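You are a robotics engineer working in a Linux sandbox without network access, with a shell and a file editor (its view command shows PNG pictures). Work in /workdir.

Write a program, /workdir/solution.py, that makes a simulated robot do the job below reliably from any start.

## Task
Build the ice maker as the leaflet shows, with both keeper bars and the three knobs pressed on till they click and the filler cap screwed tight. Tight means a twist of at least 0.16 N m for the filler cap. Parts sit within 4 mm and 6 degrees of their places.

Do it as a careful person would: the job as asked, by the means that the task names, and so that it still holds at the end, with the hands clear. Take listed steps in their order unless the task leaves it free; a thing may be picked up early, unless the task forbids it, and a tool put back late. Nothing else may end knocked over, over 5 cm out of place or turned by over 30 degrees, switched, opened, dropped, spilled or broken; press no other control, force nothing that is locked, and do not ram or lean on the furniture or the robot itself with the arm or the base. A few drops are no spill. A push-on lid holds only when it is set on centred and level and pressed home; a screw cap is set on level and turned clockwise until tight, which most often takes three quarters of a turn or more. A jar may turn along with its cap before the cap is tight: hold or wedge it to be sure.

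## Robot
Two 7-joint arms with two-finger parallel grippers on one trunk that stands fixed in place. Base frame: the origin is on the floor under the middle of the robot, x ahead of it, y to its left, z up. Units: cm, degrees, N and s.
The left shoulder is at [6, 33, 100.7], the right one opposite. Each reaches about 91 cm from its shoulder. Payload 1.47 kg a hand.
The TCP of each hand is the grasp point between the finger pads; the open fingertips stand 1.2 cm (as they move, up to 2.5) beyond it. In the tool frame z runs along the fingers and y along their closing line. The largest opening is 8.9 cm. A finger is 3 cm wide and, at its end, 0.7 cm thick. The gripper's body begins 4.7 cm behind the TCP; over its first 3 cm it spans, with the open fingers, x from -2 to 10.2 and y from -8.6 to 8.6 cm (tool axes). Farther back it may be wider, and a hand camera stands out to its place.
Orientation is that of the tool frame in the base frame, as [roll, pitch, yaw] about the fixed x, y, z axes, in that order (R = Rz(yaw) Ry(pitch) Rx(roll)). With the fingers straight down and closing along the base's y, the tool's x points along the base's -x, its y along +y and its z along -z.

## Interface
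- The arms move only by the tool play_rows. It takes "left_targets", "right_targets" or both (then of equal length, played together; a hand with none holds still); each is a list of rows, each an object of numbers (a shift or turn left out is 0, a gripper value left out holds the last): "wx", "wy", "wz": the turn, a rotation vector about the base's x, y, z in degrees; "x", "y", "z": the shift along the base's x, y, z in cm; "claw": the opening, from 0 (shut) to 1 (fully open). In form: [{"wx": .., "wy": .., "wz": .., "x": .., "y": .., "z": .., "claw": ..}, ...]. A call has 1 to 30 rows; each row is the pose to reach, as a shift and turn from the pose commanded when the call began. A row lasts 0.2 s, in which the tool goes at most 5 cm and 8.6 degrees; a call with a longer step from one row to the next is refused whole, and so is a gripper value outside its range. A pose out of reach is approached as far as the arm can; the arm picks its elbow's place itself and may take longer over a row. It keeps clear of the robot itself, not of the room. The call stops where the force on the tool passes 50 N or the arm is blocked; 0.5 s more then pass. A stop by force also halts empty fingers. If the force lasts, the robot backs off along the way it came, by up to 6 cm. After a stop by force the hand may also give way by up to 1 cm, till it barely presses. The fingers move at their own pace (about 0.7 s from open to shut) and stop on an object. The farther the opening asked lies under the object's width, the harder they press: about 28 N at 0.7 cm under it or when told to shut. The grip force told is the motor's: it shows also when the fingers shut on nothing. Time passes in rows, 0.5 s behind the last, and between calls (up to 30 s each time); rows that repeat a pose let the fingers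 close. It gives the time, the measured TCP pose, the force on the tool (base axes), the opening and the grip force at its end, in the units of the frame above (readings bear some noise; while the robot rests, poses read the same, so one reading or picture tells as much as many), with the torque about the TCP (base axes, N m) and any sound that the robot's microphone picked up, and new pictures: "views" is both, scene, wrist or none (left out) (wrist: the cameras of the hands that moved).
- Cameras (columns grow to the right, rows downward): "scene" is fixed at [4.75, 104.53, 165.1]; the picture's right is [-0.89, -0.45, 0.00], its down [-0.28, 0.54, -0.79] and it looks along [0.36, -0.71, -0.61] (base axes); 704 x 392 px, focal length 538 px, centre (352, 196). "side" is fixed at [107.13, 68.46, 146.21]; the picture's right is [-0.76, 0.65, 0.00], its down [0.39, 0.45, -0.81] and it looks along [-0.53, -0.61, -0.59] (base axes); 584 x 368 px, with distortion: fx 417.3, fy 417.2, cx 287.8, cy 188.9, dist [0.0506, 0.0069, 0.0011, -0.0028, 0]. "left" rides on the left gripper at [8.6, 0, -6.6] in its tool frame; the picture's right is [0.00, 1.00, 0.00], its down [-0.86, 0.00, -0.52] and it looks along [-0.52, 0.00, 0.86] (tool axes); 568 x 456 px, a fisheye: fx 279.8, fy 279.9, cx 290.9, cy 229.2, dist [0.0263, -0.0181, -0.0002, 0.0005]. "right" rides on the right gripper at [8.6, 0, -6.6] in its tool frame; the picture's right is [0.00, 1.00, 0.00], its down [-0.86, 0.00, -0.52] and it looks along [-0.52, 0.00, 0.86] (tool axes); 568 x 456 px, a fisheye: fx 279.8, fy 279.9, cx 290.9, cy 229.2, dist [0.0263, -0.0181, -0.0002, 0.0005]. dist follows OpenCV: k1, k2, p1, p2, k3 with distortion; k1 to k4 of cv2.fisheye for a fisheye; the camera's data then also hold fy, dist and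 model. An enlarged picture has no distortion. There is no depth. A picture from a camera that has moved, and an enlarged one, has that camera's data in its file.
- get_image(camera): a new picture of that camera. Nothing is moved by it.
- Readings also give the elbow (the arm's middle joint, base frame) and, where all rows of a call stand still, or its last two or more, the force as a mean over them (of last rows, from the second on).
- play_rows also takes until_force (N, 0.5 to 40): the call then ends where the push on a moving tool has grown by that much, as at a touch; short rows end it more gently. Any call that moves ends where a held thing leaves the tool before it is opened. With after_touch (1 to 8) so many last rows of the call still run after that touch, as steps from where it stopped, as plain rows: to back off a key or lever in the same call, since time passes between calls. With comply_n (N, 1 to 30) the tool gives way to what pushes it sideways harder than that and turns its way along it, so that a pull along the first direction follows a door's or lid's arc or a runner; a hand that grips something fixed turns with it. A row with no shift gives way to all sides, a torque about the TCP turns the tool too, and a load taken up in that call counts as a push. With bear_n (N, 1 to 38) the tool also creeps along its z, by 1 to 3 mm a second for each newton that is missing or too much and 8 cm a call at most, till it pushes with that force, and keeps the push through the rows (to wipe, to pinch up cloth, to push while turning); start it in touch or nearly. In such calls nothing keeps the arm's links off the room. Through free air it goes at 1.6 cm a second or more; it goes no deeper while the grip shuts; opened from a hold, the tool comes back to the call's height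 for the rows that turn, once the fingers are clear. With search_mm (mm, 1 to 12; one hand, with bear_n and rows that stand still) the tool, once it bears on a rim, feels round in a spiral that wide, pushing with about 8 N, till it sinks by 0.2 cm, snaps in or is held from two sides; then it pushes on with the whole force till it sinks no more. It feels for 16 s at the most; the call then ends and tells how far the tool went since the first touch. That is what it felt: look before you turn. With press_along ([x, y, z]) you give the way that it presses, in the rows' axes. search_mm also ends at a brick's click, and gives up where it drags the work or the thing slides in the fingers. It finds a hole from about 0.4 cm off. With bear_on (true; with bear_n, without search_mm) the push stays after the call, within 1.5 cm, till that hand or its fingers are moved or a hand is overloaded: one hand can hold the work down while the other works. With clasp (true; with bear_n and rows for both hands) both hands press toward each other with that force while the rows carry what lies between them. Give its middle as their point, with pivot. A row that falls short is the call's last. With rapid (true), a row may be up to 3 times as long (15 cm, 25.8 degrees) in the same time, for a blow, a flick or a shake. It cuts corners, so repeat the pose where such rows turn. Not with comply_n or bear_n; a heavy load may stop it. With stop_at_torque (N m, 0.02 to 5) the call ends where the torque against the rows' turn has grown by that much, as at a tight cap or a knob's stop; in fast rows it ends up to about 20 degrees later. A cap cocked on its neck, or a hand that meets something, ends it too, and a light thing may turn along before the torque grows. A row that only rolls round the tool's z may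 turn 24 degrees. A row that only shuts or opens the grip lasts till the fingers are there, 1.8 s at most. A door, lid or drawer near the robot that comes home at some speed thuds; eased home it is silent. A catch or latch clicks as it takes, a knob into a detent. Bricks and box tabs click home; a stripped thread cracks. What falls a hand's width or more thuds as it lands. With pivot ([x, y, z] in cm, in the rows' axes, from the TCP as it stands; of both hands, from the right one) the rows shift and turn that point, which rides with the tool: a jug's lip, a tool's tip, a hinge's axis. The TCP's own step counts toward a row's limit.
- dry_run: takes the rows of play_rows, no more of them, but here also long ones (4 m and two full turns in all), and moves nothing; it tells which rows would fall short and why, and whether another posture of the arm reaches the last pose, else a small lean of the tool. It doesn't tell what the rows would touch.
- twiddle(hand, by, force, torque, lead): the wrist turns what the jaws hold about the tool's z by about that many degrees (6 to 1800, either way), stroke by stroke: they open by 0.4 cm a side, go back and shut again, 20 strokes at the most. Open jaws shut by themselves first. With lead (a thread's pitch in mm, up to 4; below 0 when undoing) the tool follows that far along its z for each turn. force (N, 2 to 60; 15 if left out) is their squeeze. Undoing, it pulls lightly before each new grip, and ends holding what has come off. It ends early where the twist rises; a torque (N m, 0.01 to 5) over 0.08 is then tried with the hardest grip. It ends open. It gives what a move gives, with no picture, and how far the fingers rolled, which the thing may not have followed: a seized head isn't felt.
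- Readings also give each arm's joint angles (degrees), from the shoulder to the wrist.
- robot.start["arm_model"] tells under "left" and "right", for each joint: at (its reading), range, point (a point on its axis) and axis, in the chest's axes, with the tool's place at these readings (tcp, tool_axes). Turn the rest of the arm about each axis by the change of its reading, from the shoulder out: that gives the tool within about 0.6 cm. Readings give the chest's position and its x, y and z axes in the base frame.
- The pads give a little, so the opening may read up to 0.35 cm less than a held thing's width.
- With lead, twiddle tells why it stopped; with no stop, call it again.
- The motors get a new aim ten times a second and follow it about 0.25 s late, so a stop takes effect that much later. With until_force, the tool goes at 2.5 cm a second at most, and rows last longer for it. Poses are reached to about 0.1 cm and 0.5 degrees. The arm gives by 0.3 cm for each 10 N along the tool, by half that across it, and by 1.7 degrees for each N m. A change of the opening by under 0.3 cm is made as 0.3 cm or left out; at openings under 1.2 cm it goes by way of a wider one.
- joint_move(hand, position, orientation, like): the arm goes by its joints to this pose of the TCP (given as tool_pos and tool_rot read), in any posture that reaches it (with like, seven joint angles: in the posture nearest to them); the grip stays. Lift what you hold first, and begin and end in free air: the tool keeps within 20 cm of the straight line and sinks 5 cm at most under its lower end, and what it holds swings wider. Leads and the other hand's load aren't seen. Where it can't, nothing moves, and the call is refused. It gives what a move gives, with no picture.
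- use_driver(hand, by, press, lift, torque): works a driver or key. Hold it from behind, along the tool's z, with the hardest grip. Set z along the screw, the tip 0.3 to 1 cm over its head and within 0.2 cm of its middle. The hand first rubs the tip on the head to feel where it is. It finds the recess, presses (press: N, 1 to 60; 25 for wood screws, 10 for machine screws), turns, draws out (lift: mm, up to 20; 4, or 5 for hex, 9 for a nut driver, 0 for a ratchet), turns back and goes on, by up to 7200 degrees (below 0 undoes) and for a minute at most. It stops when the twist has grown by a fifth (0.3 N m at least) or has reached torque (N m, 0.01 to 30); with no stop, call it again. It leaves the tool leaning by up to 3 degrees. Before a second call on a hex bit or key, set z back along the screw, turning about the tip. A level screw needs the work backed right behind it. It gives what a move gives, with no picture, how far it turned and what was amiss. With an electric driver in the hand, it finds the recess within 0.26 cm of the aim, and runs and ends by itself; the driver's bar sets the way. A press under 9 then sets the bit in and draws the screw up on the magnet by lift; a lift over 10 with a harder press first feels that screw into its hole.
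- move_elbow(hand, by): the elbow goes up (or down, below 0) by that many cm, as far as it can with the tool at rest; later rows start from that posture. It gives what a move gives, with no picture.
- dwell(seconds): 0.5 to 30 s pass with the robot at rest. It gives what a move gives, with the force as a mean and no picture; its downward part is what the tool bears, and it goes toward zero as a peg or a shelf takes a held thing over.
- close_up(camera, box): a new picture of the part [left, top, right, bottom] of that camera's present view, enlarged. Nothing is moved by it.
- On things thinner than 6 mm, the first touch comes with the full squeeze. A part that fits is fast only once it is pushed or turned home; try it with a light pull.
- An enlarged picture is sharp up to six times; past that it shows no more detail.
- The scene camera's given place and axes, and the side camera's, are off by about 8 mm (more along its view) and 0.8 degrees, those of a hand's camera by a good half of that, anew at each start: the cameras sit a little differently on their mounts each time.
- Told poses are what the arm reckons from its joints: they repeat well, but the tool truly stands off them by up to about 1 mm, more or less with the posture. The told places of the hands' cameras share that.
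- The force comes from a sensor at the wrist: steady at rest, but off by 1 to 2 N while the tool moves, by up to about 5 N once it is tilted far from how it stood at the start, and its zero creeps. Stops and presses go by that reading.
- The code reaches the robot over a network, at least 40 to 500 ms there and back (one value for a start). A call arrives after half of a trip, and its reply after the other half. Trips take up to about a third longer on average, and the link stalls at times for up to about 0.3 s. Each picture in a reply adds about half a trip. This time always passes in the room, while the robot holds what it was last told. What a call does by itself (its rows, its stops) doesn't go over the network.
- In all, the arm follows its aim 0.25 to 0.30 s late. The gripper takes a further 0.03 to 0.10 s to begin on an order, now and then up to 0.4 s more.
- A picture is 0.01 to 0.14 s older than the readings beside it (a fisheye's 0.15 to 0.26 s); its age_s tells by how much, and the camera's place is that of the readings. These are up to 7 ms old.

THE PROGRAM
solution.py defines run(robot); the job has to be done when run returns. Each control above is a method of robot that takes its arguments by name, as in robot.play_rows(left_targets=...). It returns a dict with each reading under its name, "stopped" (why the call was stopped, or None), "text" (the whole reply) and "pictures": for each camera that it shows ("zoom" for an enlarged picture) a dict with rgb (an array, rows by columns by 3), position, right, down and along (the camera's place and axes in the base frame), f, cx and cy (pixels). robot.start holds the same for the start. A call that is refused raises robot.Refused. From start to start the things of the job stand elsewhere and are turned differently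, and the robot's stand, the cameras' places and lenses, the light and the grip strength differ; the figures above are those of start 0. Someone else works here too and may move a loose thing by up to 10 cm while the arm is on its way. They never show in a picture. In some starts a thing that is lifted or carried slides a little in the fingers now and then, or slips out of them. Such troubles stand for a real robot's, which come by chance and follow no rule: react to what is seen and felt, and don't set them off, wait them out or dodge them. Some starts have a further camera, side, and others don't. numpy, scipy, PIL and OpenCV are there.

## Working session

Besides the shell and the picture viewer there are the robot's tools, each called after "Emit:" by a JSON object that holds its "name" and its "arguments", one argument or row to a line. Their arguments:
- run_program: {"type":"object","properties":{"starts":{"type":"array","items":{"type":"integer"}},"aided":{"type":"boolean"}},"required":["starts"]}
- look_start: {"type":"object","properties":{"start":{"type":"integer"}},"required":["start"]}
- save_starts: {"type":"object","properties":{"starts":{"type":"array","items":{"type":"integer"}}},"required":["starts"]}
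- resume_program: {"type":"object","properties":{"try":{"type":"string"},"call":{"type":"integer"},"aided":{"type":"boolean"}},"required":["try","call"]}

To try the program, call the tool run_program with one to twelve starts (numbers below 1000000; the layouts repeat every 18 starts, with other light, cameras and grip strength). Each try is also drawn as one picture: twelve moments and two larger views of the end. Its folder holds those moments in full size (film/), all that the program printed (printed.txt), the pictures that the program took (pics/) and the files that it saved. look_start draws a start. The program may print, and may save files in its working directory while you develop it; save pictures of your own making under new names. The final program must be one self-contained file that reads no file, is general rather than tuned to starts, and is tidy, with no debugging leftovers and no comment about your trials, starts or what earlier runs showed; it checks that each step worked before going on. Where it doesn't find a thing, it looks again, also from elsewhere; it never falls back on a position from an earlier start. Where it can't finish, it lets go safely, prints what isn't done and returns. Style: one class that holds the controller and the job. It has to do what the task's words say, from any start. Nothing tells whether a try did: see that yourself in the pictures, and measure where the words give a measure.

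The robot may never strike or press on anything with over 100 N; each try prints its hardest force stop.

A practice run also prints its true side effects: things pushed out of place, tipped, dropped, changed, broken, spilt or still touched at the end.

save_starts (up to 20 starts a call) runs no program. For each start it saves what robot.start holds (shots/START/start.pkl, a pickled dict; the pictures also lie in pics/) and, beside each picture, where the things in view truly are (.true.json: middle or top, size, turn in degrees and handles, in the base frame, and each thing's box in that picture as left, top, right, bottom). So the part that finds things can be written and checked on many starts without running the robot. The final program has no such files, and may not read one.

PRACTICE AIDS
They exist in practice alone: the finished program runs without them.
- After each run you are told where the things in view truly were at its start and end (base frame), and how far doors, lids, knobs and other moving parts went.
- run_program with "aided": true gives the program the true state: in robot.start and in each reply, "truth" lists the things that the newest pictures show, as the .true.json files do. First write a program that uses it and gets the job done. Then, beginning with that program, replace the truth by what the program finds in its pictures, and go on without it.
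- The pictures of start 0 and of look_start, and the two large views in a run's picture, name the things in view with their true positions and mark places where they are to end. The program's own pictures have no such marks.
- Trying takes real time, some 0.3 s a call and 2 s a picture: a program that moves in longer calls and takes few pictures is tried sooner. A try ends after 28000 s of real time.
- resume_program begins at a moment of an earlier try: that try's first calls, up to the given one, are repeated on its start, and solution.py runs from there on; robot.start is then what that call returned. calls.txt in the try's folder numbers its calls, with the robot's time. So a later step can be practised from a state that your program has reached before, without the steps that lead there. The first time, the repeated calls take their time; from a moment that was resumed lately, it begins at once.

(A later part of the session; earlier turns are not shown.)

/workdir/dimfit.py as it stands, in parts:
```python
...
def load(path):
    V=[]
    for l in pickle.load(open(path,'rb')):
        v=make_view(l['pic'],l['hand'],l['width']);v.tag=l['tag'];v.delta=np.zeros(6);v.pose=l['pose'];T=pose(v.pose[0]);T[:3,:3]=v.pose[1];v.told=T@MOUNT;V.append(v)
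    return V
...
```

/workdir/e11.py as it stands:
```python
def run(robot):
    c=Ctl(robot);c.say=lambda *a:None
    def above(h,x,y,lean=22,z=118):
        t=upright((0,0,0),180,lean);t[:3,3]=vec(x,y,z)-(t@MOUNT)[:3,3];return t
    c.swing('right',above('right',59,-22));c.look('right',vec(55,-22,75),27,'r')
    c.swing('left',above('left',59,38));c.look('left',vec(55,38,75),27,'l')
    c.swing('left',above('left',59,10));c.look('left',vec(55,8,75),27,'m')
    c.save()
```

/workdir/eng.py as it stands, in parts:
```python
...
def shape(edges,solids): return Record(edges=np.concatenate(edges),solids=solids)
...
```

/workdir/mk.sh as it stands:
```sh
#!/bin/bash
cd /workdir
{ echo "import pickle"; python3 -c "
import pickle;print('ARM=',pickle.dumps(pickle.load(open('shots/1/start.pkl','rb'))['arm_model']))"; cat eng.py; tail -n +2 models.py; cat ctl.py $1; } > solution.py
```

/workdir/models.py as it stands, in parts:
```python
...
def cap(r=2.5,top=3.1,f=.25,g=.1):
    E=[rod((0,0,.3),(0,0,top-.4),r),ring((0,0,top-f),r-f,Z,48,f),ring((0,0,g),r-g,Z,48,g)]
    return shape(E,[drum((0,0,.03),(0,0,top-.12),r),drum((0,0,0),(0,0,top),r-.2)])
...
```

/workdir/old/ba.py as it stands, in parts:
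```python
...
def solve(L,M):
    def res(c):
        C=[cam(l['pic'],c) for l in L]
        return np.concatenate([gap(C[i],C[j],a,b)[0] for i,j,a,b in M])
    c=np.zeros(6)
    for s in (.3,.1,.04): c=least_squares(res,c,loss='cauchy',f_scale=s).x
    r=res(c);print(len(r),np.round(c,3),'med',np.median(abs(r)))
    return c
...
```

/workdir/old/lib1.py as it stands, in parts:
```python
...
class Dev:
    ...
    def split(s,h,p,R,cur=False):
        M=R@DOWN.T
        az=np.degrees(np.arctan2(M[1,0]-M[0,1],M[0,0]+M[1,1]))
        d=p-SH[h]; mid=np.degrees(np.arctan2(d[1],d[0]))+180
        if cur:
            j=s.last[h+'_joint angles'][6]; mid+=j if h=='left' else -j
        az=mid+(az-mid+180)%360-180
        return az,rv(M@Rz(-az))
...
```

View /workdir/v/a.png

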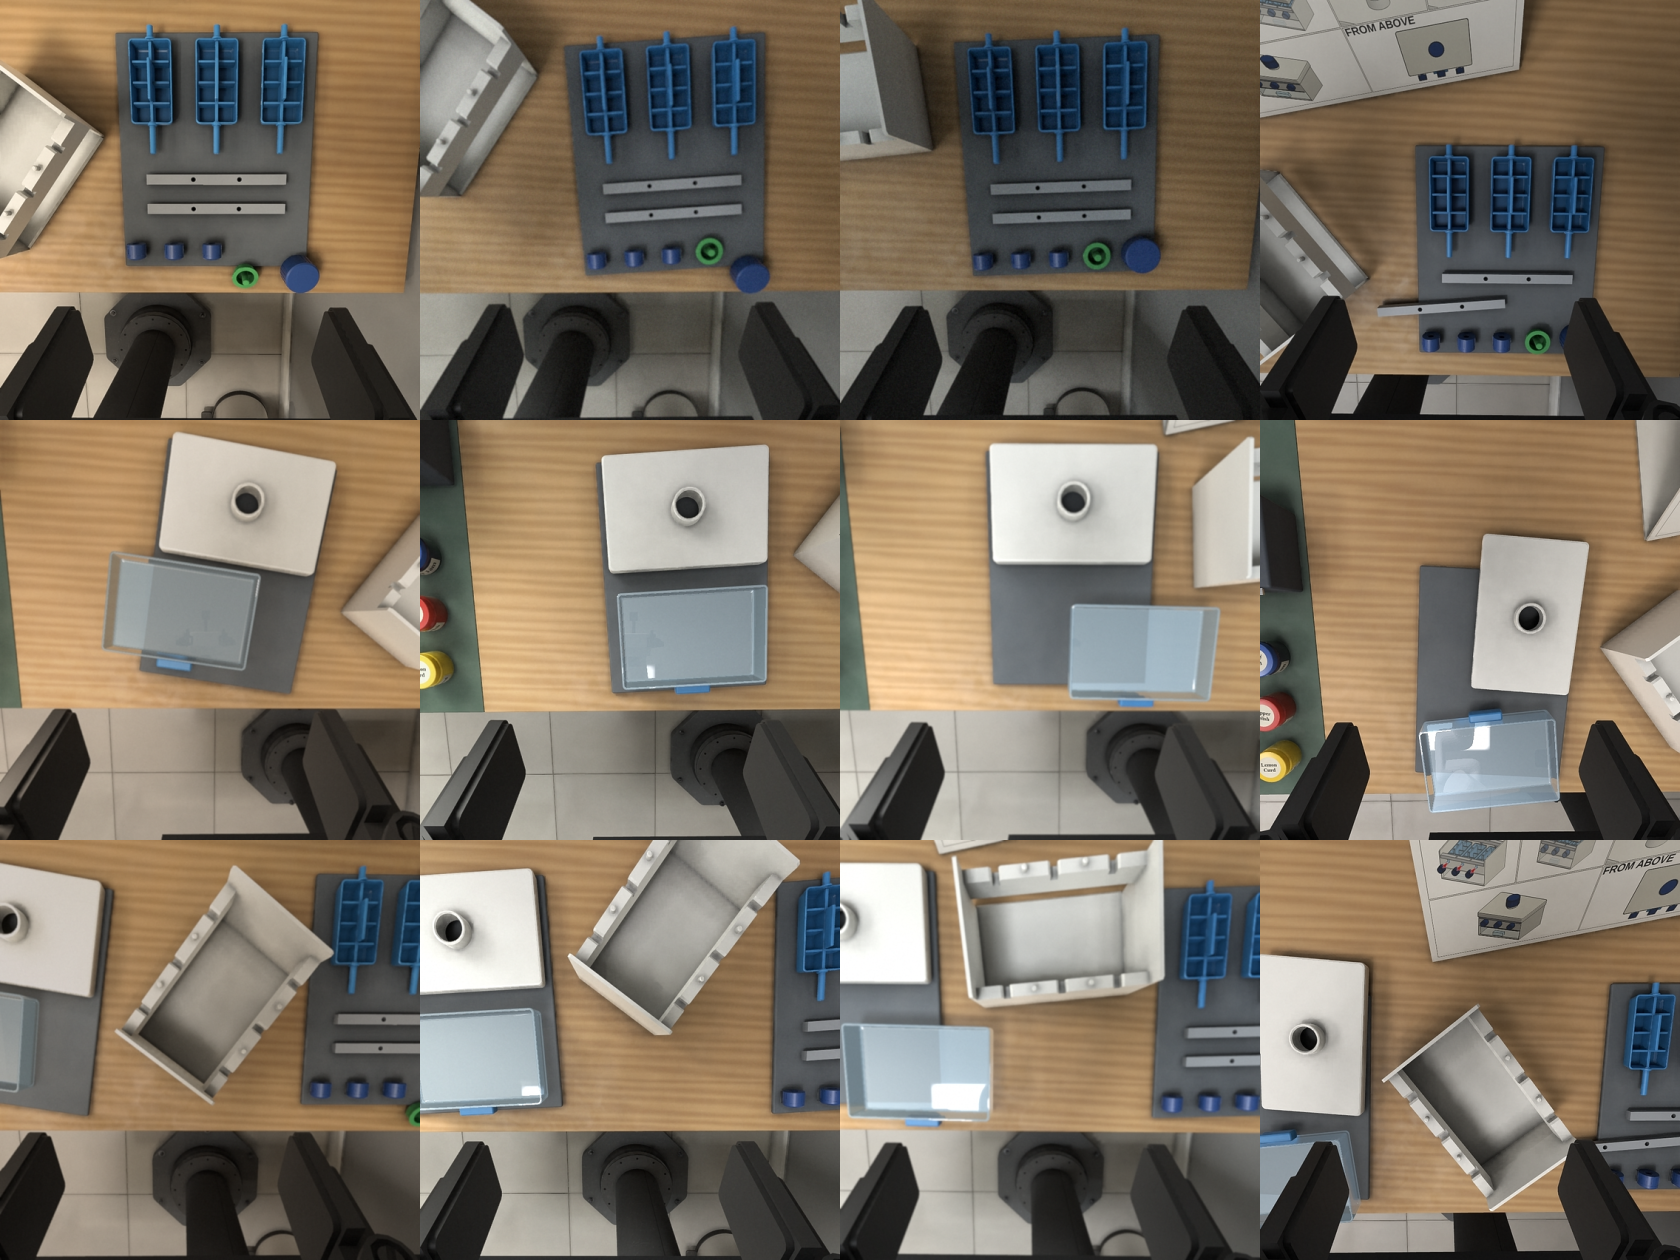

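```bash
cd /workdir && mv ctl.py eng.py models.py dimfit.py mk.sh e11.py old/ && cat > p1_geometry.py <<'E'
"""Builds the ice maker: drawer, trays, keeper bars, knobs, cover, strainer and filler cap.

Every part has an edge model, which is searched for and fitted in the pictures of the hand
cameras. Poses are 4x4 matrices; units are cm, degrees and N.
"""
from types import SimpleNamespace as Record

import cv2
import numpy as np
from scipy.spatial.transform import Rotation

# ---------------------------------------------------------------------------- geometry

X, Y, Z = np.eye(3)
inv = np.linalg.inv
norm = np.linalg.norm


def vec(*values):
    return np.array(values, float)


def unit(v):
    return v / np.maximum(norm(v, axis=-1, keepdims=True), 1e-9)


def pose(place=(0, 0, 0), turn=(0, 0, 0)):
    """The pose (or stack of poses) with this place and rotation vector."""
    place, turn = np.broadcast_arrays(np.array(place, float), np.array(turn, float))
    m = np.zeros(place.shape[:-1] + (4, 4))
    m[..., :3, :3] = Rotation.from_rotvec(turn.copy(), degrees=True).as_matrix()
    m[..., :3, 3] = place
    m[..., 3, 3] = 1
    return m


def turn_of(m):
    return Rotation.from_matrix(m[:3, :3]).as_rotvec(degrees=True)


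def yaw_of(m):
    return np.degrees(np.arctan2(m[1, 0], m[0, 0]))


def angle_between(u, v):
    return np.degrees(np.arccos(np.clip(unit(u) @ unit(v), -1, 1)))


def carried(m, points):
    return np.asarray(points, float) @ m[:3, :3].T + m[:3, 3]


def shifted(m, shift):
    return pose(shift) @ m


def gap(a, b):
    """Distance and angle between two poses."""
    return norm(a[:3, 3] - b[:3, 3]), norm(turn_of(b @ inv(a)))


def between(a, b, share):
    m = pose(turn=turn_of(b @ inv(a)) * share) @ a
    m[:3, 3] = a[:3, 3] + (b[:3, 3] - a[:3, 3]) * share
    return m


def downward(place, heading, lean=0):
    """A tool pose, fingers down, with the camera looking toward `heading`.

    A positive lean tips the fingers toward the side that the camera rides on.
    """
    return pose(place, Z * heading) @ pose(turn=Y * (180 + lean))


# ---------------------------------------------------------------------------- part models
# An edge point is a row (place, tangent, bulge). With a bulge it stands for the outline of a
# rod of that radius round the place. A solid is a convex set of rows (normal, offset).

def line(a, b, bulge=0.0, pitch=0.25):
    a, b = vec(*a), vec(*b)
    n = max(1, int(norm(b - a) / pitch + 0.4))
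    places = a + (b - a) * ((np.arange(n) + 0.5) / n)[:, None]
    return np.c_[places, np.tile(unit(b - a), (n, 1)), np.full(n, bulge)]


def rod(a, b, radius, pitch=0.25):
    return np.r_[line(a, b, radius, pitch), line(a, b, -radius, pitch)]


def ring(centre, radius, axis=Z, n=32):
    u = unit(np.cross(axis, X if abs(axis[0]) < 0.5 else Y))
    v = np.cross(axis, u)
    a = (np.arange(n)[:, None] + 0.5) * 2 * np.pi / n
    return np.c_[vec(*centre) + radius * (np.cos(a) * u + np.sin(a) * v),
                 np.cos(a) * v - np.sin(a) * u, np.zeros(n)]


def rim(hx, hy, z, corner, radius=0.0):
    """The four sides of a level rectangle, short of its corners."""
    sides = [((corner - hx, s * hy, z), (hx - corner, s * hy, z)) for s in (-1, 1)]
    sides += [((s * hx, corner - hy, z), (s * hx, hy - corner, z)) for s in (-1, 1)]
    return np.concatenate([rod(a, b, radius) if radius else line(a, b) for a, b in sides])


def box(x0, x1, y0, y1, z0, z1):
    corners = vec((x0, y0, z0), (x1, y1, z1))
    return np.c_[np.r_[np.eye(3), -np.eye(3)], np.r_[corners.max(0), -corners.min(0)]]


def drum(a, b, radius):
    a, b = vec(*a), vec(*b)
    axis = unit(b - a)
    normals = ring((0, 0, 0), 1, axis, 16)[:, :3]
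    return np.r_[np.c_[normals, normals @ a + 0.98 * radius],
                 [np.r_[axis, axis @ b], np.r_[-axis, -axis @ a]]]


def model(edges, solids, colour, marks, key=()):
    """`marks` are points that show the colour; `key` edges tell which way round a part lies."""
    rows = np.concatenate([*edges, *key])
    is_key = np.arange(len(rows)) >= sum(len(e) for e in edges)
    return Record(edges=rows, key=is_key, solids=solids, colour=colour,
                  marks=np.concatenate(marks)[:, :3])


def frame_model():
    """Origin under the middle; the drawer opening faces -y."""
    edges, marks = [], []
    solids = [box(-10.6, 10.6, -6.2, 7, 0, 0.5), box(-10.6, 10.6, 6.6, 7, 0, 7.9)]
    for s in (-1, 1):
        solids += [box(s * 10.2, s * 10.6, -7, 7, 0, 12),
                   box(-10.6, 10.6, s * 5.6, s * 7, 5.4, 7.9)]
        edges += [line((s * x, -6.8, z), (s * x, 6.8, z))
                  for x, z in ((10.6, 12), (10.2, 12), (10.6, 0))]
        edges += [line((-10.2, s * 5.6, 5.4), (10.2, s * 5.6, 5.4)),
                  line((-10.6, s * 7, 0), (10.6, s * 7, 0))]
        marks += [line((-9, s * 6.3, 7), (9, s * 6.3, 7), pitch=2)]
        for t in (-1, 1):
            edges += [line((s * 10.6, t * 7, 0.2), (s * 10.6, t * 7, 11.7)),
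                      line((s * 10.2, t * 7, 9.5), (s * 10.2, t * 7, 11.7)),
                      rod((t * 3.3, s * 6.3, 9.3), (t * 3.3, s * 6.3, 9.85), 0.3, 0.15)]
            for a, b in ((0.68, 5.92), (7.28, 10.2)):
                solids.append(box(t * a, t * b, s * 5.6, s * 7, 7.9, 9.2))
                edges += [line((t * (a + 0.1), s * y, 9.2), (t * (b - 0.1), s * y, 9.2))
                          for y in (5.6, 7)]
            for x in (-6.6, 0, 6.6):
                edges.append(line((x + t * 0.68, s * 5.7, 9.2), (x + t * 0.68, s * 6.9, 9.2)))
                edges += [line((x + t * 0.43, s * y, 8.1), (x + t * 0.43, s * y, 8.9))
                          for y in (5.6, 7)]
    edges.append(line((-10.2, -7, 5.4), (10.2, -7, 5.4)))
    return model(edges, solids, "plain", marks)


def drawer_model():
    """Origin under the middle of the bin; the handle is at -y."""
    handle = [rod((s * 2.36, -7.86, 1.7), (s * 2.36, -7.86, 2.8), 0.1) for s in (-1, 1)]
    for z in (1.5, 3.0):
        handle.append(rod((-2.15, -7.86, z), (2.15, -7.86, z), 0.1))
        handle += [rod((s * 2.36, -7.66, z), (s * 2.36, -6.7, z), 0.1) for s in (-1, 1)]
    solids = [box(-2.46, 2.46, -7.86, -6.6, 1.5, 3), box(-2.36, 2.36, -7.96, -6.6, 1.5, 3),
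              box(-2.36, 2.36, -7.86, -6.6, 1.4, 3.1)]
    return model([rim(9.88, 6.48, 4.26, 0.7, 0.12), rim(9.93, 6.5, 0, 0.7)], solids, "blue",
                 [line((-2, -7.4, 2.6), (2, -7.4, 2.6), pitch=0.5)], handle)


def tray_model():
    """Origin under the middle of the cups; the long shaft points to -y."""
    edges = [rim(2.725, 5.225, 2.1, 0.6, 0.075), rim(2.4, 4.8, 0.1, 0.6, 0.1),
             rod((0, -7, 1.75), (0, -5.65, 1.75), 0.4), rod((0, 5.65, 1.75), (0, 6.8, 1.75), 0.4),
             ring((0, 6.93, 1.75), 0.37, Y, 10), rod((0, -2.3, 3.34), (0, 2.3, 3.34), 0.16)]
    for s in (-1, 1):
        edges += [rod((0, s * 2.34, 2.35), (0, s * 2.34, 3.2), 0.16),
                  rod((0, s * 2.7, 2), (0, s * 4.8, 2), 0.16)]
        edges += [rod((s * 0.45, y, 1.94), (s * 2.2, y, 1.94), 0.12) for y in (-2.61, 0, 2.61)]
    key = [rod((0, -9, 1.75), (0, -7.3, 1.75), 0.4), ring((0, -9.15, 1.75), 0.37, Y, 10)]
    solids = [box(-2.5, 2.5, -4.9, 4.9, 0.1, 1), box(-2.63, 2.63, -5.13, 5.13, 1, 1.76),
              box(-0.14, 0.14, -2.4, 2.4, 0, 3.36), box(-0.14, 0.14, -5.3, 5.3, 0, 2.04),
              drum((0, -9.15, 1.75), (0, -5.3, 1.75), 0.4),
              drum((0, 5.3, 1.75), (0, 6.93, 1.75), 0.4)]
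    marks = [line((x, -4, 1.5), (x, 4, 1.5), pitch=2) for x in (-1.5, 1.5)]
    marks.append(line((0, -9, 1.75), (0, -7.2, 1.75), pitch=0.4))
    return model(edges, solids, "blue", marks, key)


def bar_model():
    """Origin under the middle; the bar runs along x and its holes along z."""
    edges = [rim(10, 0.7, z, 0.1) for z in (0, 1.2)]
    edges += [line((x, y, 0.1), (x, y, 1.1)) for x in (-10, 10) for y in (-0.7, 0.7)]
    return model(edges, [box(-10, 10, -0.7, 0.7, 0, 1.2)], "plain",
                 [line((-9.6, 0, 0.8), (9.6, 0, 0.8), pitch=2.2)],
                 [ring((x, 0, 1.2), 0.33, Z, 12) for x in (-3.3, 3.3)])


def knob_model():
    """Origin in the middle; the bore opens toward +y."""
    edges = [rod((0, -0.8, 0), (0, 0.9, 0), 1.38, 0.12), ring((0, -0.9, 0), 1.38, Y),
             ring((0, -1.1, 0), 1.18, Y), ring((0, 1.1, 0), 1.36, Y)]
    solids = [drum((0, -0.9, 0), (0, 1.1, 0), 1.37), drum((0, -1.1, 0), (0, 1.1, 0), 1.17)]
    return model(edges, solids, "blue", [ring((0, y, 0), 0.7, Y, 4) for y in (-0.5, 0.5)],
                 [ring((0, 1.1, 0), 0.61, Y, 16)])


def cover_model():
    """Origin in the middle of the skirt's lower edge."""
    edges = [rim(10.7, 7.1, 1.76, 0.6, 0.3), rim(11, 7.4, 0, 0.7),
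             rod((0, 0, 2.3), (0, 0, 3.7), 2.09), ring((0, 0, 3.95), 2.09)]
    solids = [box(-11, 11, -7.4, 7.4, 0, 1.76), box(-10.7, 10.7, -7.1, 7.1, 0, 2.06),
              drum((0, 0, 2), (0, 0, 3.95), 2.09)]
    return model(edges, solids, "plain", [ring((0, 0, 2), 5.5, Z, 10)],
                 [ring((0, 0, 3.95), 1.66)])


def strainer_model():
    """Origin under the basket; the stem points up."""
    edges = [ring((0, 0, 1.75), 1.96), ring((0, 0, 1.56), 1.96), ring((0, 0, 1.75), 1.35),
             ring((0, 0, 0), 1.4), rod((0, 0, 0.2), (0, 0, 1.4), 1.4, 0.2)]
    key = [rod((0, 0, 1.8), (0, 0, 2.8), 0.5, 0.15), ring((0, 0, 3), 0.45, Z, 14)]
    solids = [drum((0, 0, 1.56), (0, 0, 1.75), 1.96), drum((0, 0, 0), (0, 0, 1.75), 1.4),
              drum((0, 0, 1.75), (0, 0, 3), 0.5)]
    return model(edges, solids, "green", [ring((0, 0, 1.7), 1.65, Z, 10)], key)


def cap_model():
    """Origin in the middle of the open end."""
    edges = [rod((0, 0, 0.3), (0, 0, 2.6), 2.5, 0.15), ring((0, 0, 0), 2.49, Z, 48),
             ring((0, 0, 2.85), 2.5, Z, 48), ring((0, 0, 3.07), 2.27, Z, 48)]
    solids = [drum((0, 0, 0), (0, 0, 2.85), 2.5), drum((0, 0, 0), (0, 0, 3.07), 2.27)]
    return model(edges, solids, "blue", [ring((0, 0, 2.5), 1.8, Z, 10)])


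def joined(members):
    """One model from (model, pose) pairs; the first gives the colour."""
    edges, solids = [], []
    for member, m in members:
        e = member.edges
        edges.append(np.c_[carried(m, e[:, :3]), e[:, 3:6] @ m[:3, :3].T, e[:, 6]])
        for solid in member.solids:
            normals = solid[:, :3] @ m[:3, :3].T
            solids.append(np.c_[normals, solid[:, 3] + normals @ m[:3, 3]])
    first, m = members[0]
    return model(edges, solids, first.colour, [carried(m, first.marks)])


# ---------------------------------------------------------------------------- the hand

FULL_OPENING = 8.9
CAMERA_MOUNT = pose((8.6, 0, -6.6), Y * -31.1) @ pose(turn=Z * 90)


def fingertip(opening):
    """How far the fingertips stand beyond the TCP."""
    return 2.5 - 1.3 * (opening / FULL_OPENING) ** 2.5


def hand_solids(opening):
    """What hides things from the hand's own camera, in tool axes."""
    half, tip = opening / 2, fingertip(opening)
    solids = [box(-2, 2.6, -4.5, 4.5, -9, -4.7)]
    for s in (-1, 1):
        solids += [box(-1.5, 1.5, s * half, s * (half + 1.2), -3, tip),
                   box(-1.8, 1.8, s * half, s * (half + 2.8), -5, tip - 2.8)]
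    return solids


def hand_outline(opening, closed):
    """Points round the hand, in tool axes, that have to stay clear while it grips."""
    tip = fingertip(closed)
    return vec(*[(x, s * y, z) for s in (-1, 1)
                 for y, z, xs in ((opening / 2, tip, (-1.5, 0, 1.5)),
                                  (opening / 2 + 0.8, tip, (-1.5, 0, 1.5)),
                                  (opening / 2 + 1.3, tip - 2, (-1.5, 1.5)),
                                  (opening / 2 + 2.6, -2, (-1.8, 1.8)),
                                  (6.6 + opening / 4.5, -4.7, (-2, 0, 2)),
                                  (4.5, -4.7, (-2, 2, 5)), (2.5, -4.7, (6, 8, 10.2)),
                                  (2.5, -7, (11.5,)))
                 for x in xs])


def clearance(points, solids):
    return min((points @ s[:, :3].T - s[:, 3]).max(1).min() for s in solids)


E
cat > p2_vision.py <<'E'
# ---------------------------------------------------------------------------- vision

BINS = 8  # edge directions told apart; one more map holds a colour


def make_view(picture, tool, mount, opening):
    image = cv2.GaussianBlur(picture["rgb"].astype(np.float32), (0, 0), 0.7)
    grain = np.median(contrast(image[:, 1:] - image[:, :-1], image[:, 1:]))
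    return Record(image=image, f=picture["f"], centre=vec(picture["cx"], picture["cy"]),
                  tool=tool, camera=tool @ mount, opening=opening,
                  faint=max(0.006, 1.2 * grain))


def project(view, points):
    local = (points - view.camera[:3, 3]) @ view.camera[:3, :3]
    return view.centre + view.f * local[..., :2] / np.maximum(local[..., 2:], 1e-3)


def sample(image, pixels):
    pixels = pixels.astype(np.float32)
    return cv2.remap(image, pixels[..., 0], pixels[..., 1], cv2.INTER_LINEAR,
                     borderMode=cv2.BORDER_REPLICATE)


def contrast(change, colour):
    return norm(change, axis=-1) / (norm(colour, axis=-1) + 60)


def blueness(image):
    return (image[..., 2] - image[..., 0]) / (image[..., 2] + image[..., 0] + 10)


def has_colour(image, colour):
    """How well each pixel shows the colour, from 0 to 1."""
    red, green, blue = np.moveaxis(image, -1, 0)
    if colour == "blue":
        level = (blueness(image) - 0.1) / 0.1
    elif colour == "green":
        level = ((green - np.maximum(red, blue)) / (green + 10) - 0.08) / 0.1
    else:
        level = (0.24 - abs(blueness(image))) / 0.08
    return np.clip(level, 0, 1)


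def feature_maps(image, colour):
    """Edge strength by direction of the edge's normal, and the colour, each from 0 to 1."""
    gx, gy = cv2.Sobel(image, -1, 1, 0) / 8, cv2.Sobel(image, -1, 0, 1) / 8
    u = cv2.GaussianBlur((gx * gx - gy * gy).sum(2), (0, 0), 0.7)
    v = cv2.GaussianBlur((2 * gx * gy).sum(2), (0, 0), 0.7)
    size = np.hypot(u, v) + 1e-6
    strength = size / (norm(image, axis=2) + 60) ** 2
    strength = strength / (strength + 0.02 ** 2)
    maps = [strength * np.clip((u * np.cos(a) + v * np.sin(a)) / size, 0, 1) ** 2
            for a in np.arange(BINS) * 2 * np.pi / BINS]
    return np.array(maps + [has_colour(image, colour)], np.float32)


def direction_bin(tangent):
    normal = np.arctan2(tangent[..., 0], -tangent[..., 1])
    return np.round(normal * BINS / np.pi).astype(int) % BINS


def widened(maps, radius):
    """The maps made tolerant of a shift by this many pixels."""
    radius = max(1, round(radius))
    disc = cv2.getStructuringElement(cv2.MORPH_ELLIPSE, (2 * radius + 1,) * 2)
    edges = [cv2.GaussianBlur(cv2.dilate(m, disc), (0, 0), 0.7 * radius) for m in maps[:BINS]]
    return np.array(edges + [cv2.GaussianBlur(maps[BINS], (0, 0), 0.7 * radius)])


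def hidden(points, eye, solids, grow):
    """Which points have one of the solids, grown by that much, between them and the eye."""
    out = np.zeros(len(points), bool)
    for solid in solids:
        room = solid[:, 3] + grow - points @ solid[:, :3].T
        rate = (eye - points) @ solid[:, :3].T
        t = room / np.where(abs(rate) < 1e-9, 1e-9, rate)
        enter = np.where(rate < 0, t, 0).max(1)
        out |= enter < np.where(rate >= 0, t, 1).min(1).clip(None, 1)
    return out


def in_sight(view, points, blockers):
    """Which points are in the picture and not behind the hand or a (solids, pose, grow)."""
    eye = view.camera[:3, 3]
    pixels = project(view, points)
    seen = ((pixels > 4) & (pixels < vec(*view.image.shape[1::-1]) - 5)).all(1)
    for solids, m, grow in [(hand_solids(view.opening), view.tool, 0.25), *blockers]:
        back = inv(m)
        seen[seen] = ~hidden(carried(back, points[seen]), carried(back, eye), solids, grow)
    return seen


def outline(edges, m, eye):
    """Places and tangents of a model's edge points as they show from the eye."""
    places, tangents, bulge = carried(m, edges[:, :3]), edges[:, 3:6] @ m[:3, :3].T, edges[:, 6:]
    toward = eye - places
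    toward -= tangents * (toward * tangents).sum(1, keepdims=True)
    distance = norm(toward, axis=1, keepdims=True) + 1e-9
    toward /= distance
    sine = np.clip(bulge / distance, -0.9, 0.9)
    offset = np.cross(tangents, toward) * np.sqrt(1 - sine ** 2) + toward * sine
    return places + bulge * offset, tangents


def visible_edges(view, shape, m, others):
    eye = view.camera[:3, 3]
    places, tangents = outline(shape.edges, m, eye)
    blockers = [(shape.solids, m, -0.04)] + [(o.solids, at, 0.05) for o, at in others]
    across = abs((unit(places - eye) * tangents).sum(1)) < 0.93
    return np.flatnonzero(across & in_sight(view, places, blockers))


def visible_marks(view, shape, m, others):
    marks = carried(m, shape.marks)
    return marks[in_sight(view, marks, [(o.solids, at, 0.05) for o, at in others])]


def nearest_edges(view, places, tangents, reach):
    """For each model point its normal in the picture, the offset of the edge along that normal
    (pixels, within reach) and that edge's strength."""
    pixels = project(view, places)
    along = unit(project(view, places + 0.01 * tangents) - pixels)
    normals = along[:, ::-1] * (-1, 1)
    offsets = np.arange(-reach - 1, reach + 1.01, 0.5)
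    rays = pixels[:, None] + offsets[None, :, None] * normals[:, None]
    profile = sum(sample(view.image, rays + k * along[:, None]) for k in (-1.5, 0, 1.5)) / 3
    slope = contrast(profile[:, 2:] - profile[:, :-2], profile[:, 1:-1])
    before, here, after = slope[:, :-2], slope[:, 1:-1], slope[:, 2:]
    strength = np.clip(here / view.faint - 1, 0, None)
    strength = strength / (strength + 4) * ((here > before) & (here >= after))
    offsets = offsets[2:-2]
    best = np.arange(len(places)), (strength * np.exp(-1.4 * (offsets / reach) ** 2)).argmax(1)
    a, b, c = before[best], here[best], after[best]
    fine = 0.25 * np.clip((a - c) / np.minimum(a - 2 * b + c, -1e-9), -1, 1)
    return normals, offsets[best[1]] + fine, strength[best]


def pixel_size(view, m):
    """Centimetres to a pixel at a pose's place."""
    return max(6, (m[:3, 3] - view.camera[:3, 3]) @ view.camera[:3, 2]) / view.f


def displaced(guess, axes, offset):
    """The guess (or a stack) shifted along and turned about these axes by six numbers."""
    return axes @ pose(offset[..., :3], offset[..., 3:]) @ inv(axes) @ guess


def rough_offsets(view, shape, guess, spread, axes, others):
    """A few likely offsets from the guess, by a random search that narrows in rounds."""
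    index = visible_edges(view, shape, guess, others)
    if len(index) < 12:
        return []
    random = np.random.default_rng(0)
    places, tangents = outline(shape.edges[random.permutation(index)[:140]], guess,
                               view.camera[:3, 3])
    layer = direction_bin(project(view, places + 0.01 * tangents) - project(view, places))
    marks = visible_marks(view, shape, guess, others)
    weights = np.r_[np.full(len(places), 1 / len(places)),
                    np.full(len(marks), 0.3 / max(1, len(marks)))]
    layer = np.r_[layer, np.full(len(marks), BINS)]
    points = carried(inv(guess), np.r_[places, marks])
    half = cv2.resize(view.image, None, fx=0.5, fy=0.5, interpolation=cv2.INTER_AREA)
    maps = feature_maps(half, shape.colour)
    lever = np.sqrt((norm(places - axes[:3, 3], axis=1) ** 2).mean())
    per_cm = np.repeat([1, np.degrees(1 / lever)], 3)

    def scores(offsets, tolerant):
        poses = displaced(guess, axes, offsets)
        moved = points @ poses[:, :3, :3].transpose(0, 2, 1) + poses[:, None, :3, 3]
        pixels = np.clip(project(view, moved) / 2 + 0.25, 0, vec(*half.shape[1::-1]) - 1)
        columns, rows = np.moveaxis(pixels.astype(int), -1, 0)
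        prior = 0.01 * ((offsets / spread) ** 2).sum(1)
        return tolerant[layer, rows, columns] @ weights - prior

    offsets = random.normal(size=(3000, 6)) * spread
    offsets[0] = 0
    for tolerance in (0.2, 0.12, 0.06):
        tolerant = widened(maps, tolerance / pixel_size(view, guess) / 2)
        for _ in range(2):
            best = offsets[np.argsort(-scores(offsets, tolerant))[:40]]
            step = np.minimum(0.5 * spread, tolerance * per_cm)
            children = np.repeat(best, 20, axis=0) + random.normal(size=(800, 6)) * step
            offsets = np.r_[best, children]
    distinct = []
    for offset in best:
        if all(norm((offset - other) / per_cm) > 0.25 for other in distinct):
            distinct.append(offset)
    return distinct[:3]


def polish(view, shape, guess, spread, axes, others, offset):
    """Least-squares fit of the model's edges to the picture's, and how well they then agree."""
    eye = view.camera[:3, 3]
    size = pixel_size(view, guess)
    slack = max(1.1, 0.04 / size)
    for step, reach in enumerate(np.array([5, 4, 3, 2.5, 2, 2, 2]) * slack):
        m = displaced(guess, axes, offset)
        if step % 3 == 0:
            index = visible_edges(view, shape, m, others)
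            if len(index) < 12:
                return None
        places, tangents = outline(shape.edges[index], m, eye)
        normals, miss, strength = nearest_edges(view, places, tangents, round(reach))
        pixels = project(view, places)
        pull = np.stack([((project(view, places + 1e-4 * e) - pixels) * normals).sum(1) / 1e-4
                         for e in np.eye(3)], 1)
        twist = np.radians(np.cross(places - carried(axes, offset[:3]), pull))
        jacobian = np.c_[pull @ axes[:3, :3], twist @ axes[:3, :3]]
        weight = strength / (1 + (miss / (0.3 * reach)) ** 2)
        weight *= min(1, 40 / (weight.sum() + 1e-9)) / (0.5 * slack) ** 2
        certainty = jacobian.T @ (jacobian * weight[:, None])
        offset = offset + np.linalg.solve(certainty + np.diag(spread ** -2),
                                          jacobian.T @ (weight * miss) - offset / spread ** 2)
    m = displaced(guess, axes, offset)
    agrees = (abs(miss) < slack) & (strength > 0.08)
    key = shape.key[index]
    marks = visible_marks(view, shape, m, others)
    tint = has_colour(sample(view.image, project(view, marks)[None]), shape.colour).mean() \
        if len(marks) else 1.0
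    return Record(pose=m, agreement=agrees.mean(), count=len(index), tint=tint,
                  key=agrees[key].mean() if key.sum() > 5 else None, certainty=certainty,
                  score=agrees.sum() / (len(index) + 10) + 0.3 * tint
                  - 0.005 * ((offset / spread) ** 2).sum())


def fit(view, shape, guess, spread, others=(), axes=None):
    """The best fit of a model near a guess, or None if too little of it is in sight.

    `spread` tells how far off the guess may be: three shifts along and three turns about `axes`
    (the base's axes at the guess's place unless given). `others` are (model, pose) in the way.
    """
    axes = pose(guess[:3, 3]) if axes is None else axes
    spread = vec(*spread)
    fits = [polish(view, shape, guess, spread, axes, others, offset)
            for offset in rough_offsets(view, shape, guess, spread, axes, others)]
    return max(filter(None, fits), key=lambda found: found.score, default=None)


def table_grid(centre, radius, height, cell):
    """Points of a level square grid: rows run along y and columns along x."""
    steps = np.arange(-radius, radius, cell)
    x, y = np.meshgrid(centre[0] + steps, centre[1] + steps)
    return np.dstack([x, y, np.full_like(x, height)])


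def scan(view, shape, rest, centre, radius, yaws, count):
    """The likeliest poses of a part that lies as `rest` does, at any place and of these yaws.

    The picture is laid out flat at each height at which the model has level edges, and the
    model's points are summed there for all places at once.
    """
    cell, margin = 0.25, 56
    places, tangents = outline(shape.edges, rest, rest[:3, 3] + Z * 60)
    back = inv(rest)
    usable = ~hidden(carried(back, places), carried(back, rest[:3, 3] + Z * 60), shape.solids,
                     -0.04) & (abs(tangents[:, 2]) < 0.7)
    index = np.random.default_rng(0).permutation(np.flatnonzero(usable))[:110]
    marks = carried(rest, shape.marks)
    points = np.r_[places[index], marks] - rest[:3, 3] * (1, 1, 0)
    weights = np.r_[np.full(len(index), 1 / len(index)), np.full(len(marks), 0.4 / len(marks))]
    heights = np.round(points[:, 2])
    maps = {}
    for height in np.unique(heights):
        grid = table_grid(centre, radius, points[heights == height, 2].mean(), cell / 2)
        pixels = project(view, grid)
        inside = ((pixels > 0) & (pixels < view.image.shape[1::-1])).all(2)
        layers = widened(feature_maps(sample(view.image, pixels), shape.colour), 1) * inside
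        maps[height] = np.pad(layers[:, ::2, ::2], ((0, 0), (margin,) * 2, (margin,) * 2))
    grid = grid[::2, ::2]
    n = len(grid)
    best, best_yaw = np.zeros((n, n), np.float32), np.zeros((n, n))
    for yaw in yaws:
        spin = pose(turn=Z * yaw)
        cells = np.round(carried(spin, points)[:, :2] / cell).astype(int) + margin
        layers = np.r_[direction_bin(carried(spin, tangents[index])), np.full(len(marks), BINS)]
        total = np.zeros((n, n), np.float32)
        for (column, row), height, layer, weight in zip(cells, heights, layers, weights):
            cv2.scaleAdd(maps[height][layer, row:row + n, column:column + n], weight, total, total)
        best_yaw[total > best] = yaw
        best = np.maximum(best, total)
    peaks = np.argwhere((best == cv2.dilate(best, np.ones((13, 13)))) & (best > 0.5))
    peaks = sorted(map(tuple, peaks), key=lambda peak: -best[peak])[:count]
    level = shifted(rest, rest[:3, 3] * (-1, -1, 0))
    return [pose(grid[peak] * (1, 1, 0), Z * best_yaw[peak]) @ level for peak in peaks]


E
cat > dev.py <<'E'
import pickle,time,sys
exec(open('/workdir/p1_geometry.py').read()+open('/workdir/p2_vision.py').read())
def overlay(view,items,others=()):
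    im=view.image.clip(0,255).astype(np.uint8).copy()
    for sh,m in items:
        i=visible_edges(view,sh,m,others)
        if not len(i): continue
        P,T=outline(sh.edges[i],m,view.camera[:3,3]);sl=max(1.1,.04/pixel_size(view,m));n,d,w=nearest_edges(view,P,T,round(2*sl))
        for p,dd,ww in zip(project(view,P),d,w): cv2.circle(im,(int(p[0]*16),int(p[1]*16)),12,(0,255,0) if abs(dd)<sl and ww>.08 else (255,0,0),-1,cv2.LINE_8,4)
    return im[...,::-1]
def oldviews(path,mounts=None):
    V=[]
    for l in pickle.load(open(path,'rb')):
        T=pose(l['pose'][0]);T[:3,:3]=l['pose'][1];m=CAMERA_MOUNT
        if mounts: m=m@pose(mounts[l['hand']][:3],mounts[l['hand']][3:])
        v=make_view(l['pic'],T,m,l['width']);v.truth=l['truth'];v.tag=l['tag'];v.hand=l['hand'];V.append(v)
    return V
M1={'left':vec(0.022,0.148,-0.414,0.045,0.345,-0.224),'right':vec(0.17,0.118,0.067,0.345,0.073,-0.244)}
SH={n:globals()[n+'_model']() for n in 'frame drawer tray bar knob cover strainer cap'.split()}
def show(f): return '%s %s a%.2f n%d t%.2f k%s s%.2f'%(f.pose[:3,3].round(2),turn_of(f.pose).round(1),f.agreement,f.count,f.tint,None if f.key is None else round(f.key,2),f.score) if f else 'None'
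E
cat > t1.py <<'E'
from dev import *
print(CAMERA_MOUNT.round(3),downward((0,0,0),0,20).round(2))
cfg=dict(frame=(2,74,range(0,180,3),1),drawer=(1,74.6,range(0,360,3),1),cover=(1,74.7,range(0,180,3),1),tray=(0,74.7,range(0,360,4),3),bar=(0,74.7,range(0,180,3),2),knob=(0,76.1,range(0,360,15),3),strainer=(0,74.6,[0],1),cap=(0,74.6,[0],1))
for s in map(int,sys.argv[1:]):
    V=oldviews(f'runs/013_start{s}/log.pkl');print('START',s,[round(v.faint,4) for v in V]);ims=[[],[],[]]
    for n,(k,z,yaws,cnt) in cfg.items():
        v=V[k];t=time.time();C=scan(v,SH[n],pose((0,0,z)),vec(58,(-22,38,8)[k]),32,yaws,cnt+2);t1=time.time()
        T=[x for x in v.truth if n in x['name']]
        for c in C:
            tilt=8 if n in('cap','strainer') else 1
            f=fit(v,SH[n],c,(.3,.3,.4,tilt,tilt,8 if n=='knob' else 2))
            if not f: continue
            d=min([(norm(vec(*x['centre'][:2])-f.pose[:2,3]).round(1),round((yaw_of(f.pose)-x['yaw']+180)%360-180)) for x in T] or [(99,0)])
            print('  ',n,show(f),'err',float(d[0]),d[1]);ims[k].append((SH[n],f.pose))
        print('     time %.1f %.1f'%(t1-t,time.time()-t1))
    cv2.imwrite(f'v/s{s}.png',np.hstack([overlay(v,i) for v,i in zip(V,ims)]))
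E
python3 t1.py 0
```

```text
[[ 0.    -0.856 -0.517  8.6  ]
 [ 1.     0.     0.     0.   ]
 [ 0.    -0.517  0.856 -6.6  ]
 [ 0.     0.     0.     1.   ]] [[-0.94  0.   -0.34  0.  ]
 [ 0.    1.    0.    0.  ]
 [ 0.34  0.   -0.94  0.  ]
 [ 0.    0.    0.    1.  ]]
START 0 [0.006, 0.006, 0.006]
   frame [63.87  6.33 73.47] [ 1.000e-01 -5.000e-01  1.426e+02] a0.91 n719 t1.00 kNone s1.18 err 1.0 180
   frame [60.23  9.13 73.43] [-1.000e-01 -6.000e-01  1.426e+02] a0.66 n703 t0.89 kNone s0.90 err 5.2 180
   frame [58.64  0.24 74.15] [-0.1 -0.4  0.2] a0.28 n831 t0.99 kNone s0.57 err 7.2 37
     time 0.3 0.4
   drawer [59.4  42.33 74.35] [  1.3  -1.5 -98.6] a0.70 n745 t1.00 k0.48 s0.98 err 1.4 -1
   drawer [44.45 42.96 74.39] [ 1.5  1.1 95.2] a0.24 n741 t1.00 k0.65 s0.52 err 13.9 -167
   drawer [35.97 31.1  74.78] [  0.9  -0.8 179.8] a0.54 n770 t0.00 k0.02 s0.53 err 24.6 -82
     time 0.3 0.3
   cover [73.59 33.42 74.45] [ 0.9  0.  81. ] a0.99 n414 t1.00 k0.97 s1.26 err 1.0 180
   cover [58.84 35.83 75.55] [ 0.5 -0.1 81.1] a0.68 n330 t1.00 k0.0 s0.93 err 15.0 -180
   cover [59.82 42.66 73.3 ] [-0.5  1.2 81.9] a0.69 n330 t1.00 k0.0 s0.85 err 17.0 -179
     time 0.2 0.2
   tray [ 73.83 -22.83  74.78] [ -0.4   0.5 -90. ] a0.93 n432 t1.00 k0.95 s1.20 err 0.7 0
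   tray [ 73.82 -14.11  74.78] [ -1.5  -0.2 -90. ] a0.96 n461 t1.00 k0.91 s1.22 err 0.7 0
   tray [ 73.88 -31.63  74.7 ] [  0.3   0.5 -90. ] a0.98 n468 t1.00 k0.95 s1.25 err 0.7 0
   tray [ 76.17 -22.96  74.86] [ -0.8  -0.8 -90.7] a0.56 n432 t1.00 k0.64 s0.84 err 3.1 -1
   tray [ 76.63 -31.88  74.48] [ -0.9  -2.1 -91.1] a0.70 n461 t1.00 k0.73 s0.95 err 3.4 -1
     time 0.2 0.4
   bar [ 61.18 -22.84  74.92] [-0.1  0.  89.9] a0.96 n271 t1.00 k0.5 s1.22 err 0.5 180
   bar [ 57.05 -22.86  74.99] [-0.1 -0.2 90.1] a0.96 n271 t1.00 k0.54 s1.22 err 0.4 -180
   bar [ 34.29 -34.18  74.52] [-1.3 -0.3  1.3] a0.63 n288 t1.00 k0.38 s0.90 err 25.7 91
   bar [ 58.77 -23.    74.99] [ 0.6  0.6 90.3] a0.48 n350 t1.00 k0.17 s0.75 err 1.4 -180
     time 0.2 0.3
   knob [ 73.04 -21.61  76.04] [0.7 0.  2.2] a0.84 n93 t1.00 k0.83 s1.05 err 21.9 92
   knob [ 75.3  -21.49  76.28] [-1.3  0.  -0.4] a0.96 n78 t1.00 kNone s1.14 err 24.1 90
   knob [ 72.95 -24.22  76.4 ] [   0.    -1.3 -179.8] a0.82 n80 t1.00 kNone s1.03 err 21.8 -90
   knob [ 69.78 -15.71  77.27] [ 0.  -0.  -1.9] a0.96 n80 t1.00 kNone s1.11 err 18.6 88
   knob [ 75.54 -12.49  75.62] [ 0.8 -0.  -0.1] a0.82 n80 t1.00 kNone s1.02 err 24.4 90
     time 0.1 0.3
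   strainer [ 47.24 -27.31  74.27] [ -1.3 -20.3   0. ] a0.96 n126 t1.00 k1.0 s1.15 err 0.1 172
   strainer [ 50.79 -22.86  74.26] [-5.6  1.9  0. ] a0.68 n110 t0.00 k0.64 s0.61 err 5.8 172
   strainer [ 50.6  -17.16  73.68] [-13.5   3.4   0. ] a0.67 n130 t0.00 k0.64 s0.57 err 10.8 172
     time 0.1 0.2
   cap [ 47.6  -35.26  74.62] [  3.9 -11.3  -0. ] a0.89 n151 t1.00 kNone s1.12 err 0.3 -9
   cap [ 73.64 -14.25  75.15] [ 5.4 -7.   0. ] a0.59 n120 t1.00 kNone s0.83 err 33.5 -9
   cap [ 73.49 -22.68  75.29] [ 2.2 -5.7  0. ] a0.60 n119 t1.00 kNone s0.83 err 28.8 -9
     time 0.1 0.2
```

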